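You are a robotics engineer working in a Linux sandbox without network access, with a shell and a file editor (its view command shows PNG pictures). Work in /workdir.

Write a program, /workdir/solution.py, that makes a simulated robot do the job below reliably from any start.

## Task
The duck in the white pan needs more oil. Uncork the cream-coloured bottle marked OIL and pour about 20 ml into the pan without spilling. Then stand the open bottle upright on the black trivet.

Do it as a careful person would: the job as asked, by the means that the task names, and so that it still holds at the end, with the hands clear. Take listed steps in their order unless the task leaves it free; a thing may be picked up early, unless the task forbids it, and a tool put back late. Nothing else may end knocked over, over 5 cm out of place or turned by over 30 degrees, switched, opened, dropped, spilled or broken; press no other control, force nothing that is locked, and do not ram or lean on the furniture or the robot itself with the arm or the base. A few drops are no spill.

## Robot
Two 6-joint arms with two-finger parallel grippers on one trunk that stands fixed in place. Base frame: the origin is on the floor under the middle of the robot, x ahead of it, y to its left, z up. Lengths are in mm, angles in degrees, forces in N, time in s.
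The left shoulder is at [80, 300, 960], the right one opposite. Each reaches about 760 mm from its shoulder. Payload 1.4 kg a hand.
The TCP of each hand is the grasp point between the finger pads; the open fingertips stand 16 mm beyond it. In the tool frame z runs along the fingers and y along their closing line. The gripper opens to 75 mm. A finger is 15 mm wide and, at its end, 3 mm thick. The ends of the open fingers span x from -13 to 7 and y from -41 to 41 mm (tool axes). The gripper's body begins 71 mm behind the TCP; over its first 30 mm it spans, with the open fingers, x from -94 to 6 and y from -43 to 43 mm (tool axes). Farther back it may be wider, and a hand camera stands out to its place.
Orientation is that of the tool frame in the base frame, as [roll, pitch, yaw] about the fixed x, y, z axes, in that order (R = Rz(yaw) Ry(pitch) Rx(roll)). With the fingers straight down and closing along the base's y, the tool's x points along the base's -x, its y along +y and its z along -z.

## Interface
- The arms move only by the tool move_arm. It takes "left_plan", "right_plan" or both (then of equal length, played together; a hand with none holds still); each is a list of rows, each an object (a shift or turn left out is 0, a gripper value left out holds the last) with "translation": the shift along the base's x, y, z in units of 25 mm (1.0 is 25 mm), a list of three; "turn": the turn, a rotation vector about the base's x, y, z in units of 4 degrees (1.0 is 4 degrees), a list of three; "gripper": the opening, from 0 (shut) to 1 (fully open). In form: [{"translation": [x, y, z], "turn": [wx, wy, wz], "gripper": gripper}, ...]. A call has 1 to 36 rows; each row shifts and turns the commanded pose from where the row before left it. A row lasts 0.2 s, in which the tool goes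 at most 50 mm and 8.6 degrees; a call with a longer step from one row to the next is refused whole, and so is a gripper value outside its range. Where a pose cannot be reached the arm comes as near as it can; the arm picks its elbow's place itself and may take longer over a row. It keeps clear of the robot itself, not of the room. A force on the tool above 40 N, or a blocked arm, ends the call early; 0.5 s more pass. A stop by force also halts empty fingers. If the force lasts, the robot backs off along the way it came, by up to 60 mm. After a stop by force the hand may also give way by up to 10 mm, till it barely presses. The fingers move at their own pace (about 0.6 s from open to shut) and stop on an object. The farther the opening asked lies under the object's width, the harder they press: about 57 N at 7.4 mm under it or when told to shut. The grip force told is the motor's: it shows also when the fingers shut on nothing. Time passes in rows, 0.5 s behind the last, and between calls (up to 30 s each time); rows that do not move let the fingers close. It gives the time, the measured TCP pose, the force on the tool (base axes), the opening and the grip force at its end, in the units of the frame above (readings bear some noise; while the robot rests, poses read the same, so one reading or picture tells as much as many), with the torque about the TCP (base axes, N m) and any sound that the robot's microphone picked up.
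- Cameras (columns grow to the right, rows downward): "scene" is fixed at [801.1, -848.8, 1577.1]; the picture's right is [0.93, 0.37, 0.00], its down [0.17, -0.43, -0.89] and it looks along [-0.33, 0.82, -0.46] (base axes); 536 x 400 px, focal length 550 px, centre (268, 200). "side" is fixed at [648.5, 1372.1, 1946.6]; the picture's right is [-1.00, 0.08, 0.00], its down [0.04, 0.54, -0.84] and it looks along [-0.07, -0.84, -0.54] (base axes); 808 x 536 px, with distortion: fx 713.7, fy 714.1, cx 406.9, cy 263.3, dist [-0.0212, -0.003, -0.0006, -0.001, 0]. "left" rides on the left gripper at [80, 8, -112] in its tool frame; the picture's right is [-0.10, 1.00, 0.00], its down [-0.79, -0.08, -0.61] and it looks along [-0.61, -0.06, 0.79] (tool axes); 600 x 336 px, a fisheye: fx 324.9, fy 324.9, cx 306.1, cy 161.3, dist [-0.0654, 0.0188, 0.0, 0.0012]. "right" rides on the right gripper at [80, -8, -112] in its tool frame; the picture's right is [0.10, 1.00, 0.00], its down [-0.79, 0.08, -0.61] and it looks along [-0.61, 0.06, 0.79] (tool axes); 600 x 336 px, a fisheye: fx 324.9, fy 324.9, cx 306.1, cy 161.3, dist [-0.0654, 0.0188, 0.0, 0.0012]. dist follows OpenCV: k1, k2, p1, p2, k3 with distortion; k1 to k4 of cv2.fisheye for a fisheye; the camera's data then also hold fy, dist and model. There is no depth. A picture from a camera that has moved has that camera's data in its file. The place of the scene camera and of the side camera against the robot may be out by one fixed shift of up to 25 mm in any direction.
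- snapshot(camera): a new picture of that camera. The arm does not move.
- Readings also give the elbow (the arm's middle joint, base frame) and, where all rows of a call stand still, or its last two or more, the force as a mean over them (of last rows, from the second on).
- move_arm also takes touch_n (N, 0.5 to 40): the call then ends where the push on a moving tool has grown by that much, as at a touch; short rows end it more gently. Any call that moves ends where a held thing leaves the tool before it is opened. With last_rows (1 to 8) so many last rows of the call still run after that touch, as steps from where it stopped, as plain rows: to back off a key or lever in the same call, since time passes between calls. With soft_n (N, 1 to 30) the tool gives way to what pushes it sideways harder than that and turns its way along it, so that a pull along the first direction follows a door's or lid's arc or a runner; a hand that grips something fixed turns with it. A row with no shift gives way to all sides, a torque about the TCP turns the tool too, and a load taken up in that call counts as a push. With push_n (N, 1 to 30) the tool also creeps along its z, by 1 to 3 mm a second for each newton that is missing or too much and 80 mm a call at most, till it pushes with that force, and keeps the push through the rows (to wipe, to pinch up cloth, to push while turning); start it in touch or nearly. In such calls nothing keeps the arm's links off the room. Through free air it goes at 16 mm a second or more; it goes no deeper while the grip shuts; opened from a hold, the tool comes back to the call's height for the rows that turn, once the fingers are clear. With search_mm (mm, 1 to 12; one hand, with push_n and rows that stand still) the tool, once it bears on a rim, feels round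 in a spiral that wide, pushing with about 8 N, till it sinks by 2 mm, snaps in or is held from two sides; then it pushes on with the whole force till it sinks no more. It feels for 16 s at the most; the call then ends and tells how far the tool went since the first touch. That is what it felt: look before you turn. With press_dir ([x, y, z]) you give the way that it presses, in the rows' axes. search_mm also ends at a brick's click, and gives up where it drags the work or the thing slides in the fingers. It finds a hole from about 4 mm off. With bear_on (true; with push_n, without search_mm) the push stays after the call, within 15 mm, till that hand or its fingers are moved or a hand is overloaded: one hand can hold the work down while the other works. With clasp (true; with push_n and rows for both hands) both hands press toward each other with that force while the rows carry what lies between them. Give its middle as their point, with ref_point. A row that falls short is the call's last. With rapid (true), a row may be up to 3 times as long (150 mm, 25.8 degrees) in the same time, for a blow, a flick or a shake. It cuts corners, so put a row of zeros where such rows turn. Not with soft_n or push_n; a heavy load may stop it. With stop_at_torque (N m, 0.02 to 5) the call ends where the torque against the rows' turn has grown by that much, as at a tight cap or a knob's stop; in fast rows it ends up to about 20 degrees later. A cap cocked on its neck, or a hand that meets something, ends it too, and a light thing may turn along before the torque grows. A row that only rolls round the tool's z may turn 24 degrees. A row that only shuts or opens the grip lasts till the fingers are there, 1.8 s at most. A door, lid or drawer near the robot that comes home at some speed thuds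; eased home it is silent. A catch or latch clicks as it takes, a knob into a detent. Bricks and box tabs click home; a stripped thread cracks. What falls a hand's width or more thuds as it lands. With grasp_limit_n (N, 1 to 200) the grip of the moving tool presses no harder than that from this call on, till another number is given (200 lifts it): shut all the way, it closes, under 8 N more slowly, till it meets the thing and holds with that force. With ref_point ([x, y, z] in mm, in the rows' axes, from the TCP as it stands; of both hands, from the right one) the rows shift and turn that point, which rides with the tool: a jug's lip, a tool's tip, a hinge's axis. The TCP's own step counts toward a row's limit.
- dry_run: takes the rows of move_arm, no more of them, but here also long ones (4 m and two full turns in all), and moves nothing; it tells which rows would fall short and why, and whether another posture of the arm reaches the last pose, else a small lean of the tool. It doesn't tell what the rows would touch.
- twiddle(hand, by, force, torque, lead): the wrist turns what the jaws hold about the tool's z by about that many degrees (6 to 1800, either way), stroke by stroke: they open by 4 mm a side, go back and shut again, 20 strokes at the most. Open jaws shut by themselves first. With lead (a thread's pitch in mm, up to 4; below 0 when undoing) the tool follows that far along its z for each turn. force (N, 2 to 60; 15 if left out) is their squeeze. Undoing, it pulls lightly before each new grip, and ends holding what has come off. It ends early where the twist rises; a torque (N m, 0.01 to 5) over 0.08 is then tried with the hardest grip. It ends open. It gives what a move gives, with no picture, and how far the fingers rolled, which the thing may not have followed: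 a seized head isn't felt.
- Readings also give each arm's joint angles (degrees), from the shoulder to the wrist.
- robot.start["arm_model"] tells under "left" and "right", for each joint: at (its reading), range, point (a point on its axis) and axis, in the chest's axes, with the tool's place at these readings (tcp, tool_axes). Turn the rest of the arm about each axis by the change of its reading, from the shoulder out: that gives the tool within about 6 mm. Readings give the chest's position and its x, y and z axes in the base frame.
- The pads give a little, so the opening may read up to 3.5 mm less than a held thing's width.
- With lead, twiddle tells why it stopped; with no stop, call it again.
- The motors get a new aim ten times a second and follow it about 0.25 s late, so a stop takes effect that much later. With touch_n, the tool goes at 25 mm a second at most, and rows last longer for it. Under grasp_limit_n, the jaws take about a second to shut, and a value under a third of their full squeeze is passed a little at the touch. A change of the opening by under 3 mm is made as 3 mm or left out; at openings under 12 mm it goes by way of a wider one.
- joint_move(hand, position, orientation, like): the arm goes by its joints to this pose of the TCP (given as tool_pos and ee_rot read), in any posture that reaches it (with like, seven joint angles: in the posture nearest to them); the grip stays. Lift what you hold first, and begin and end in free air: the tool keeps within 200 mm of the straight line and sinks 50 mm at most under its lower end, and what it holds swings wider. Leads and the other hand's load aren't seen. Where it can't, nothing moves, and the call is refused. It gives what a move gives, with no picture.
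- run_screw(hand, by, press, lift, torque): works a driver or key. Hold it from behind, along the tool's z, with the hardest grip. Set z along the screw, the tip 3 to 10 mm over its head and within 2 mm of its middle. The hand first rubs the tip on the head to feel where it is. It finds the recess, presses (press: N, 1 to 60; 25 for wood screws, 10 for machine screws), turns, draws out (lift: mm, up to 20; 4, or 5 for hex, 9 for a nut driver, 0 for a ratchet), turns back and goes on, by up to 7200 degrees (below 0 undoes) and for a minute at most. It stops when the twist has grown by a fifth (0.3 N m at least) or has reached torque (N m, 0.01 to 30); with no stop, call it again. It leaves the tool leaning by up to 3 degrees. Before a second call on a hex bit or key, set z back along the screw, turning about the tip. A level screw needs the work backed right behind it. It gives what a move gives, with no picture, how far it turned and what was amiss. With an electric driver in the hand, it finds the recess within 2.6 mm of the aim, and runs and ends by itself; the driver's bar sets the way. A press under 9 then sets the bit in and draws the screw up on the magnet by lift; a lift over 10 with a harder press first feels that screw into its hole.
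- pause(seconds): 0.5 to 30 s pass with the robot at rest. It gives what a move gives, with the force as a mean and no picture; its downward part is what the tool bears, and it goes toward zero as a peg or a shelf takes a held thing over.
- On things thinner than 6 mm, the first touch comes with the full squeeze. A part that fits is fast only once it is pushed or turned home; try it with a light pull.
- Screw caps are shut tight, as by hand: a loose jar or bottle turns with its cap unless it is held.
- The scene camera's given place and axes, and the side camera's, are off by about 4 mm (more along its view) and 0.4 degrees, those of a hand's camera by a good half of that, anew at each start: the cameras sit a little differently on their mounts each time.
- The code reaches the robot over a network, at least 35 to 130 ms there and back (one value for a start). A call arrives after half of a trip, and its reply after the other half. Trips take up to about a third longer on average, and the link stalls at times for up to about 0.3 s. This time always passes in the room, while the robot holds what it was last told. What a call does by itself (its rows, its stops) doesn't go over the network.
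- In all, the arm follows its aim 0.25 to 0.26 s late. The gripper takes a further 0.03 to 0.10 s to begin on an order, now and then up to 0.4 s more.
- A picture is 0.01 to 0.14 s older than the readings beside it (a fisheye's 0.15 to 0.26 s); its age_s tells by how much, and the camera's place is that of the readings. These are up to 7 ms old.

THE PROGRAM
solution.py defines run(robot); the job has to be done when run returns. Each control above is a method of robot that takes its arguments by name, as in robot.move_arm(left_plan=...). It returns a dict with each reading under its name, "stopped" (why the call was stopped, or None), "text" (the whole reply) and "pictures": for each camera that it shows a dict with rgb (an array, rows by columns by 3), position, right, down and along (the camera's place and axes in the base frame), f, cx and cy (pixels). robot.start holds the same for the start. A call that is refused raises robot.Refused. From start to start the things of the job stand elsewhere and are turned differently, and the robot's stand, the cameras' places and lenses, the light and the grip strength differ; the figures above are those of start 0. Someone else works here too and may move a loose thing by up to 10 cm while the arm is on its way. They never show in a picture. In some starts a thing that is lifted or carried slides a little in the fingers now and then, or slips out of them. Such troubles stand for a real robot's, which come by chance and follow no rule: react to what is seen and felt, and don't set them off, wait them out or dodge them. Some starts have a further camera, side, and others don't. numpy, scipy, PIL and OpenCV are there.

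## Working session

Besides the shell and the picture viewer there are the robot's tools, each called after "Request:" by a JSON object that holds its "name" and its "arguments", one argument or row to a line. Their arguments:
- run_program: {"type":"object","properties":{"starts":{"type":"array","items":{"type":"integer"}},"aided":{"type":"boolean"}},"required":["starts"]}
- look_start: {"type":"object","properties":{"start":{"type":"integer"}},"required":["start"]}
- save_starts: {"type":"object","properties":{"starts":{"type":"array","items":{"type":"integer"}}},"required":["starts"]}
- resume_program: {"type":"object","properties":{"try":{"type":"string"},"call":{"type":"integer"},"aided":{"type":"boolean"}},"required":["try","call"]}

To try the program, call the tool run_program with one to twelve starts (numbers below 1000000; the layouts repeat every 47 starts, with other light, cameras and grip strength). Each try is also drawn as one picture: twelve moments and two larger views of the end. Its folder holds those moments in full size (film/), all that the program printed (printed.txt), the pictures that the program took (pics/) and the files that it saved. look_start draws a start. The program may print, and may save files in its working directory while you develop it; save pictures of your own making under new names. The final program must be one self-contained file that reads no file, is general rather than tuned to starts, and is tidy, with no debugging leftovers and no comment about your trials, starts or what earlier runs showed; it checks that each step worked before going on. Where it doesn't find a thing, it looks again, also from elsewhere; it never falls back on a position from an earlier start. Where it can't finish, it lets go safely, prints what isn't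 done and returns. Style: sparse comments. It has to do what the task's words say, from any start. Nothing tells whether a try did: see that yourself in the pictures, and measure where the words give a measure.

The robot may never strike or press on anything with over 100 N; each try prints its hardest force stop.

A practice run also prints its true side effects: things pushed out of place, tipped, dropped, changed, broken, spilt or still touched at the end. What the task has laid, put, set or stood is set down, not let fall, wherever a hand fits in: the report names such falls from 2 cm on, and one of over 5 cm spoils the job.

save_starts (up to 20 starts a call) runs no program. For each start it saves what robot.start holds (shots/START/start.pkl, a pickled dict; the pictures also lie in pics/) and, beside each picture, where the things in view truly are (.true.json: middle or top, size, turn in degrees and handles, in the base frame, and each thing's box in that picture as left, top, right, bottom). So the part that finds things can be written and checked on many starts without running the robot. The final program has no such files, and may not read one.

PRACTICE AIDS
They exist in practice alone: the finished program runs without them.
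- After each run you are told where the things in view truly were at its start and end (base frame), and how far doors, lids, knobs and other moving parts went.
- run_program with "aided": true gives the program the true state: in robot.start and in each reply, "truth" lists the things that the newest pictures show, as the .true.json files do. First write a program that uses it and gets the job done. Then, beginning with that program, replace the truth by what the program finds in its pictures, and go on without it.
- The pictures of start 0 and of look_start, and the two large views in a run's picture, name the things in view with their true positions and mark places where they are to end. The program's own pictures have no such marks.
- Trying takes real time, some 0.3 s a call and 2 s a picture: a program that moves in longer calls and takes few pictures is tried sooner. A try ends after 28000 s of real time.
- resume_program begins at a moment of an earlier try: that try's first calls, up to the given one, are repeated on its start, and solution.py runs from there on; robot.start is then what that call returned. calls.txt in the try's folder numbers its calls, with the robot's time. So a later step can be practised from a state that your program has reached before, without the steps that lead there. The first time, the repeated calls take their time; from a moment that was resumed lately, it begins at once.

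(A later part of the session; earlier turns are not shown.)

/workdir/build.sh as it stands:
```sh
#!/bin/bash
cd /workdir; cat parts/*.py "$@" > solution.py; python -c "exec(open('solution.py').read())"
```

Request:
{"name": "run_program", "arguments": {
  "starts": [1207,1019,1066,1160,1254]
}}

```text
start 1207: the program ran to its end; ended at 297 s after 498 calls; force stops 0; side effects: spilled 44 ml or g; oil is still touched; something was spilt; picture: runs/122_start1207/film.png
truly, at the start (base frame, mm): oil bottle middle [437.0, -170.0, 976.0], turned -99.0 degrees; shallow casserole pan middle [770.0, -160.0, 934.0], turned -90.0 degrees; trivet top [459.0, 35.0, 918.0], turned 96.0 degrees; trivet middle [459.0, 35.0, 909.0], turned 96.0 degrees; cork stopper middle [437.0, -170.0, 1055.0], turned -99.0 degrees; top drawer unit drawer middle [640.0, 300.0, 777.0], slid to 0.0 (shut 0.0, open 635.0); steel mixing bowl middle [715.0, 350.0, 950.0], turned -90.0 degrees; right zone key middle [624.0, -300.0, 905.0], slid to -0.0 (shut 0.0, open 2.0); middle zone key middle [624.0, -245.0, 905.0], slid to -0.0 (shut 0.0, open 2.0)
truly, at the end (base frame, mm): oil bottle middle [503.0, -226.0, 1063.0], turned -89.0 degrees; shallow casserole pan middle [770.0, -160.0, 934.0], turned -90.0 degrees; trivet top [459.0, 35.0, 918.0], turned 96.0 degrees; middle zone key middle [624.0, -245.0, 905.0], slid to -0.0 (shut 0.0, open 2.0); duck piece middle [375.0, -287.0, 904.0], turned 40.0 degrees; right zone key middle [624.0, -300.0, 905.0], slid to -0.0 (shut 0.0, open 2.0); plus key middle [624.0, -125.0, 905.0], slid to -0.0 (shut 0.0, open 2.0); duck piece middle [673.0, -182.0, 920.0], turned -147.0 degrees; duck piece middle [687.0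, -221.0, 913.0], turned -179.0 degrees; duck piece middle [682.0, -145.0, 930.0], turned 59.0 degrees; duck piece middle [699.0, -246.0, 918.0], turned -144.0 degrees; minus key middle [624.0, -85.0, 905.0], slid to -0.0 (shut 0.0, open 2.0); duck piece middle [671.0, -103.0, 930.0], turned -117.0 degrees; duck piece middle [701.0, -155.0, 926.0], turned 84.0 degrees; cork stopper middle [479.0, 241.0, 913.0], turned 84.0 degrees; duck piece middle [702.0, -125.0, 926.0], turned -14.0 degrees
truly, parts that move: top drawer unit drawer slides from 0 (shut) to 635 (open) mm: 0 at the start, 0 to 0 on the way, 0 at the end; right zone key slides from 0 (shut) to 2 (open) mm: -0 at the start, -0 to -0 on the way, -0 at the end; middle zone key slides from 0 (shut) to 2 (open) mm: -0 at the start, -0 to -0 on the way, -0 at the end; left zone key slides from 0 (shut) to 2 (open) mm: -0 at the start, -0 to -0 on the way, -0 at the end; plus key slides from 0 (shut) to 2 (open) mm: -0 at the start, -0 to -0 on the way, -0 at the end; minus key slides from 0 (shut) to 2 (open) mm: -0 at the start, -0 to -0 on the way, -0 at the end; hob power key slides from 0 (shut) to 2 (open) mm: -0 at the start, -0 to -0 on the way, -0 at the end
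stop at tilt 80.0, height 64
stop at tilt 81.4, height 57
stop at tilt 81.0, height 47
stop at tilt 86.2, height 35
stop at tilt 89.1, height 23
gap 48.4 grip 90 dumped at 112 tilts [ 95.61  96.26  99.51 100.25]

start 1019: the program ran to its end; ended at 249 s after 431 calls; force stops 0; side effects: spilled 56 ml or g; oil is still touched; something was spilt; picture: runs/122_start1019/film.png
truly, at the start (base frame, mm): oil bottle middle [437.0, -170.0, 976.0], turned -99.0 degrees; shallow casserole pan middle [770.0, -160.0, 934.0], turned -90.0 degrees; trivet top [459.0, 35.0, 918.0], turned 96.0 degrees; trivet middle [459.0, 35.0, 909.0], turned 96.0 degrees; cork stopper middle [437.0, -170.0, 1055.0], turned -99.0 degrees; top drawer unit drawer middle [640.0, 300.0, 777.0], slid to 0.0 (shut 0.0, open 635.0); steel mixing bowl middle [715.0, 350.0, 950.0], turned -90.0 degrees; right zone key middle [624.0, -300.0, 905.0], slid to -0.0 (shut 0.0, open 2.0); middle zone key middle [624.0, -245.0, 905.0], slid to -0.0 (shut 0.0, open 2.0)
truly, at the end (base frame, mm): oil bottle middle [504.0, -227.0, 1081.0], turned -85.0 degrees; shallow casserole pan middle [770.0, -160.0, 934.0], turned -90.0 degrees; trivet top [459.0, 35.0, 918.0], turned 97.0 degrees; middle zone key middle [624.0, -245.0, 905.0], slid to -0.0 (shut 0.0, open 2.0); left zone key middle [624.0, -190.0, 905.0], slid to -0.0 (shut 0.0, open 2.0); right zone key middle [624.0, -300.0, 905.0], slid to -0.0 (shut 0.0, open 2.0); plus key middle [624.0, -125.0, 905.0], slid to -0.0 (shut 0.0, open 2.0); duck piece middle [685.0, -208.0, 919.0], turned 36.0 degrees; duck piece middle [704.0, -258.0, 924.0], turned -89.0 degrees; minus key middle [624.0, -85.0, 905.0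], slid to -0.0 (shut 0.0, open 2.0); cork stopper middle [477.0, 243.0, 913.0], turned 83.0 degrees; duck piece middle [721.0, -199.0, 928.0], turned -43.0 degrees; duck piece middle [720.0, -268.0, 921.0], turned -88.0 degrees; duck piece middle [692.0, -98.0, 924.0], turned -163.0 degrees; duck piece middle [729.0, -248.0, 922.0], turned -88.0 degrees; duck piece middle [706.0, -118.0, 916.0], turned -146.0 degrees
truly, parts that move: top drawer unit drawer slides from 0 (shut) to 635 (open) mm: 0 at the start, 0 to 0 on the way, 0 at the end; right zone key slides from 0 (shut) to 2 (open) mm: -0 at the start, -0 to -0 on the way, -0 at the end; middle zone key slides from 0 (shut) to 2 (open) mm: -0 at the start, -0 to -0 on the way, -0 at the end; left zone key slides from 0 (shut) to 2 (open) mm: -0 at the start, -0 to -0 on the way, -0 at the end; plus key slides from 0 (shut) to 2 (open) mm: -0 at the start, -0 to -0 on the way, -0 at the end; minus key slides from 0 (shut) to 2 (open) mm: -0 at the start, -0 to -0 on the way, -0 at the end; hob power key slides from 0 (shut) to 2 (open) mm: -0 at the start, -0 to -0 on the way, -0 at the end
stop at tilt 80.6, height 64
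stop at tilt 83.2, height 56
stop at tilt 84.7, height 47
stop at tilt 97.4, height 26
gap 48.6 grip 86 dumped at 111 tilts [94.36 94.65 97.38 98.71]

start 1066: the program ran to its end; ended at 113 s after 96 calls; force stops 0; side effects: none; picture: runs/122_start1066/film.png
truly, at the start (base frame, mm): oil bottle middle [437.0, -170.0, 976.0], turned -99.0 degrees; shallow casserole pan middle [770.0, -160.0, 934.0], turned -90.0 degrees; trivet top [459.0, 35.0, 918.0], turned 96.0 degrees; trivet middle [459.0, 35.0, 909.0], turned 96.0 degrees; cork stopper middle [437.0, -170.0, 1055.0], turned -99.0 degrees; top drawer unit drawer middle [640.0, 300.0, 777.0], slid to 0.0 (shut 0.0, open 635.0); steel mixing bowl middle [715.0, 350.0, 950.0], turned -90.0 degrees; right zone key middle [624.0, -300.0, 905.0], slid to -0.0 (shut 0.0, open 2.0); middle zone key middle [624.0, -245.0, 905.0], slid to -0.0 (shut 0.0, open 2.0)
truly, at the end (base frame, mm): oil bottle middle [430.0, -161.0, 976.0], turned -71.0 degrees; shallow casserole pan middle [770.0, -160.0, 934.0], turned -90.0 degrees; trivet top [459.0, 35.0, 918.0], turned 96.0 degrees; cork stopper middle [479.0, 240.0, 913.0], turned 84.0 degrees; trivet middle [459.0, 35.0, 909.0], turned 96.0 degrees; left zone key middle [624.0, -190.0, 905.0], slid to -0.0 (shut 0.0, open 2.0); middle zone key middle [624.0, -245.0, 905.0], slid to -0.0 (shut 0.0, open 2.0); plus key middle [624.0, -125.0, 905.0], slid to -0.0 (shut 0.0, open 2.0); right zone key middle [624.0, -300.0, 905.0], slid to -0.0 (shut 0.0, open 2.0); minus key middle [624.0, -85.0, 905.0], slid to -0.0 (shut 0.0, open 2.0); duck piece middle [665.0, -186.0, 921.0], turned -90.0 degrees; hob power key middle [624.0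, -40.0, 905.0], slid to -0.0 (shut 0.0, open 2.0); duck piece middle [680.0, -240.0, 921.0], turned -90.0 degrees; duck piece middle [668.0, -96.0, 924.0], turned -90.0 degrees; duck piece middle [685.0, -157.0, 919.0], turned -90.0 degrees; duck piece middle [690.0, -204.0, 923.0], turned -90.0 degrees
truly, parts that move: top drawer unit drawer slides from 0 (shut) to 635 (open) mm: 0 at the start, 0 to 0 on the way, 0 at the end; right zone key slides from 0 (shut) to 2 (open) mm: -0 at the start, -0 to -0 on the way, -0 at the end; middle zone key slides from 0 (shut) to 2 (open) mm: -0 at the start, -0 to -0 on the way, -0 at the end; left zone key slides from 0 (shut) to 2 (open) mm: -0 at the start, -0 to -0 on the way, -0 at the end; plus key slides from 0 (shut) to 2 (open) mm: -0 at the start, -0 to -0 on the way, -0 at the end; minus key slides from 0 (shut) to 2 (open) mm: -0 at the start, -0 to -0 on the way, -0 at the end; hob power key slides from 0 (shut) to 2 (open) mm: -0 at the start, -0 to -0 on the way, -0 at the end
Not done: pour the oil, stand the bottle on the trivet (the bottle could not be gripped anew).

start 1160: the program ran to its end; ended at 355 s after 593 calls; force stops 0; side effects: spilled 78 ml or g; duck was pushed out of place; duck was pushed out of place; oil is still touched; something was spilt; picture: runs/122_start1160/film.png
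truly, at the start (base frame, mm): oil bottle middle [437.0, -170.0, 976.0], turned -99.0 degrees; shallow casserole pan middle [770.0, -160.0, 934.0], turned -90.0 degrees; trivet top [459.0, 35.0, 918.0], turned 96.0 degrees; trivet middle [459.0, 35.0, 909.0], turned 96.0 degrees; cork stopper middle [437.0, -170.0, 1055.0], turned -99.0 degrees; top drawer unit drawer middle [640.0, 300.0, 777.0], slid to 0.0 (shut 0.0, open 635.0); steel mixing bowl middle [715.0, 350.0, 950.0], turned -90.0 degrees; right zone key middle [624.0, -300.0, 905.0], slid to -0.0 (shut 0.0, open 2.0); middle zone key middle [624.0, -245.0, 905.0], slid to -0.0 (shut 0.0, open 2.0)
truly, at the end (base frame, mm): oil bottle middle [505.0, -226.0, 1084.0], turned -83.0 degrees; shallow casserole pan middle [770.0, -160.0, 934.0], turned -90.0 degrees; trivet top [459.0, 35.0, 918.0], turned 96.0 degrees; middle zone key middle [624.0, -245.0, 905.0], slid to -0.0 (shut 0.0, open 2.0); left zone key middle [624.0, -190.0, 905.0], slid to -0.0 (shut 0.0, open 2.0); right zone key middle [624.0, -300.0, 905.0], slid to -0.0 (shut 0.0, open 2.0); duck piece middle [665.0, -186.0, 921.0], turned -90.0 degrees; duck piece middle [679.0, -239.0, 921.0], turned -85.0 degrees; plus key middle [624.0, -125.0, 905.0], slid to -0.0 (shut 0.0, open 2.0); duck piece middle [685.0, -201.0, 923.0], turned -89.0 degrees; duck piece middle [696.0, -254.0, 924.0], turned -86.0 degrees; duck piece middle [698.0, -214.0, 920.0], turned -85.0 degrees; duck piece middle [690.0, -157.0, 919.0], turned -92.0 degrees; minus key middle [624.0, -85.0, 905.0], slid to -0.0 (shut 0.0, open 2.0); duck piece middle [670.0, -97.0, 924.0], turned -92.0 degrees; cork stopper middle [475.0, 243.0, 913.0], turned 84.0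 degrees
truly, parts that move: top drawer unit drawer slides from 0 (shut) to 635 (open) mm: 0 at the start, 0 to 0 on the way, 0 at the end; right zone key slides from 0 (shut) to 2 (open) mm: -0 at the start, -0 to -0 on the way, -0 at the end; middle zone key slides from 0 (shut) to 2 (open) mm: -0 at the start, -0 to -0 on the way, -0 at the end; left zone key slides from 0 (shut) to 2 (open) mm: -0 at the start, -0 to -0 on the way, -0 at the end; plus key slides from 0 (shut) to 2 (open) mm: -0 at the start, -0 to -0 on the way, -0 at the end; minus key slides from 0 (shut) to 2 (open) mm: -0 at the start, -0 to -0 on the way, -0 at the end; hob power key slides from 0 (shut) to 2 (open) mm: -0 at the start, -0 to -0 on the way, -0 at the end
stop at tilt 74.2, height 65
stop at tilt 74.2, height 54
stop at tilt 77.1, height 46
stop at tilt 78.3, height 37
stop at tilt 73.2, height 64
stop at tilt 75.7, height 55
stop at tilt 75.6, height 45
stop at tilt 77.4, height 37
stop at tilt 80.7, height 28
stop at tilt 83.2, height 16
stop at tilt 84.1, height 8
stop at tilt 83.9, height 3
gap 48.5 grip 87 dumped at 110 tilts [90.5  91.04 93.63 94.31]

start 1254: the program ran to its end; ended at 484 s after 912 calls; force stops 0; side effects: spilled 44 ml or g; duck was pushed out of place; duck was pushed out of place; duck was pushed out of place; oil is still touched; something was spilt; picture: runs/122_start1254/film.png
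truly, at the start (base frame, mm): oil bottle middle [437.0, -170.0, 976.0], turned -99.0 degrees; shallow casserole pan middle [770.0, -160.0, 934.0], turned -90.0 degrees; trivet top [459.0, 35.0, 918.0], turned 96.0 degrees; trivet middle [459.0, 35.0, 909.0], turned 96.0 degrees; cork stopper middle [437.0, -170.0, 1055.0], turned -99.0 degrees; top drawer unit drawer middle [640.0, 300.0, 777.0], slid to 0.0 (shut 0.0, open 635.0); steel mixing bowl middle [715.0, 350.0, 950.0], turned -90.0 degrees; right zone key middle [624.0, -300.0, 905.0], slid to -0.0 (shut 0.0, open 2.0); middle zone key middle [624.0, -245.0, 905.0], slid to -0.0 (shut 0.0, open 2.0)
truly, at the end (base frame, mm): oil bottle middle [509.0, -223.0, 1073.0], turned -87.0 degrees; shallow casserole pan middle [770.0, -160.0, 934.0], turned -90.0 degrees; trivet top [459.0, 35.0, 918.0], turned 96.0 degrees; middle zone key middle [624.0, -245.0, 905.0], slid to -0.0 (shut 0.0, open 2.0); left zone key middle [624.0, -190.0, 905.0], slid to -0.0 (shut 0.0, open 2.0); right zone key middle [624.0, -300.0, 905.0], slid to -0.0 (shut 0.0, open 2.0); duck piece middle [666.0, -186.0, 921.0], turned -90.0 degrees; duck piece middle [677.0, -236.0, 921.0], turned -106.0 degrees; plus key middle [624.0, -125.0, 905.0], slid to -0.0 (shut 0.0, open 2.0); duck piece middle [690.0, -243.0, 924.0], turned -110.0 degrees; duck piece middle [689.0, -204.0, 923.0], turned -89.0 degrees; duck piece middle [685.0, -157.0, 919.0], turned -89.0 degrees; minus key middle [624.0, -85.0, 905.0], slid to -0.0 (shut 0.0, open 2.0); duck piece middle [705.0, -213.0, 920.0], turned -94.0 degrees; duck piece middle [670.0, -97.0, 924.0], turned -91.0 degrees; cork stopper middle [475.0, 242.0, 913.0], turned 84.0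 degrees
truly, parts that move: top drawer unit drawer slides from 0 (shut) to 635 (open) mm: 0 at the start, 0 to 0 on the way, 0 at the end; right zone key slides from 0 (shut) to 2 (open) mm: -0 at the start, -0 to -0 on the way, -0 at the end; middle zone key slides from 0 (shut) to 2 (open) mm: -0 at the start, -0 to -0 on the way, -0 at the end; left zone key slides from 0 (shut) to 2 (open) mm: -0 at the start, -0 to -0 on the way, -0 at the end; plus key slides from 0 (shut) to 2 (open) mm: -0 at the start, -0 to -0 on the way, -0 at the end; minus key slides from 0 (shut) to 2 (open) mm: -0 at the start, -0 to -0 on the way, -0 at the end; hob power key slides from 0 (shut) to 2 (open) mm: -0 at the start, -0 to -0 on the way, -0 at the end
stop at tilt 76.2, height 69
stop at tilt 77.8, height 61
stop at tilt 79.2, height 52
stop at tilt 81.1, height 44
stop at tilt 80.7, height 35
stop at tilt 86.2, height 23
stop at tilt 86.9, height 14
stop at tilt 74.1, height 64
stop at tilt 73.5, height 56
stop at tilt 77.5, height 44
stop at tilt 79.6, height 35
stop at tilt 86.7, height 23
stop at tilt 88.5, height 17
stop at tilt 88.1, height 8
gap 48.4 grip 93 dumped at 105 tilts [91.9  92.18 92.88 95.36]
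```

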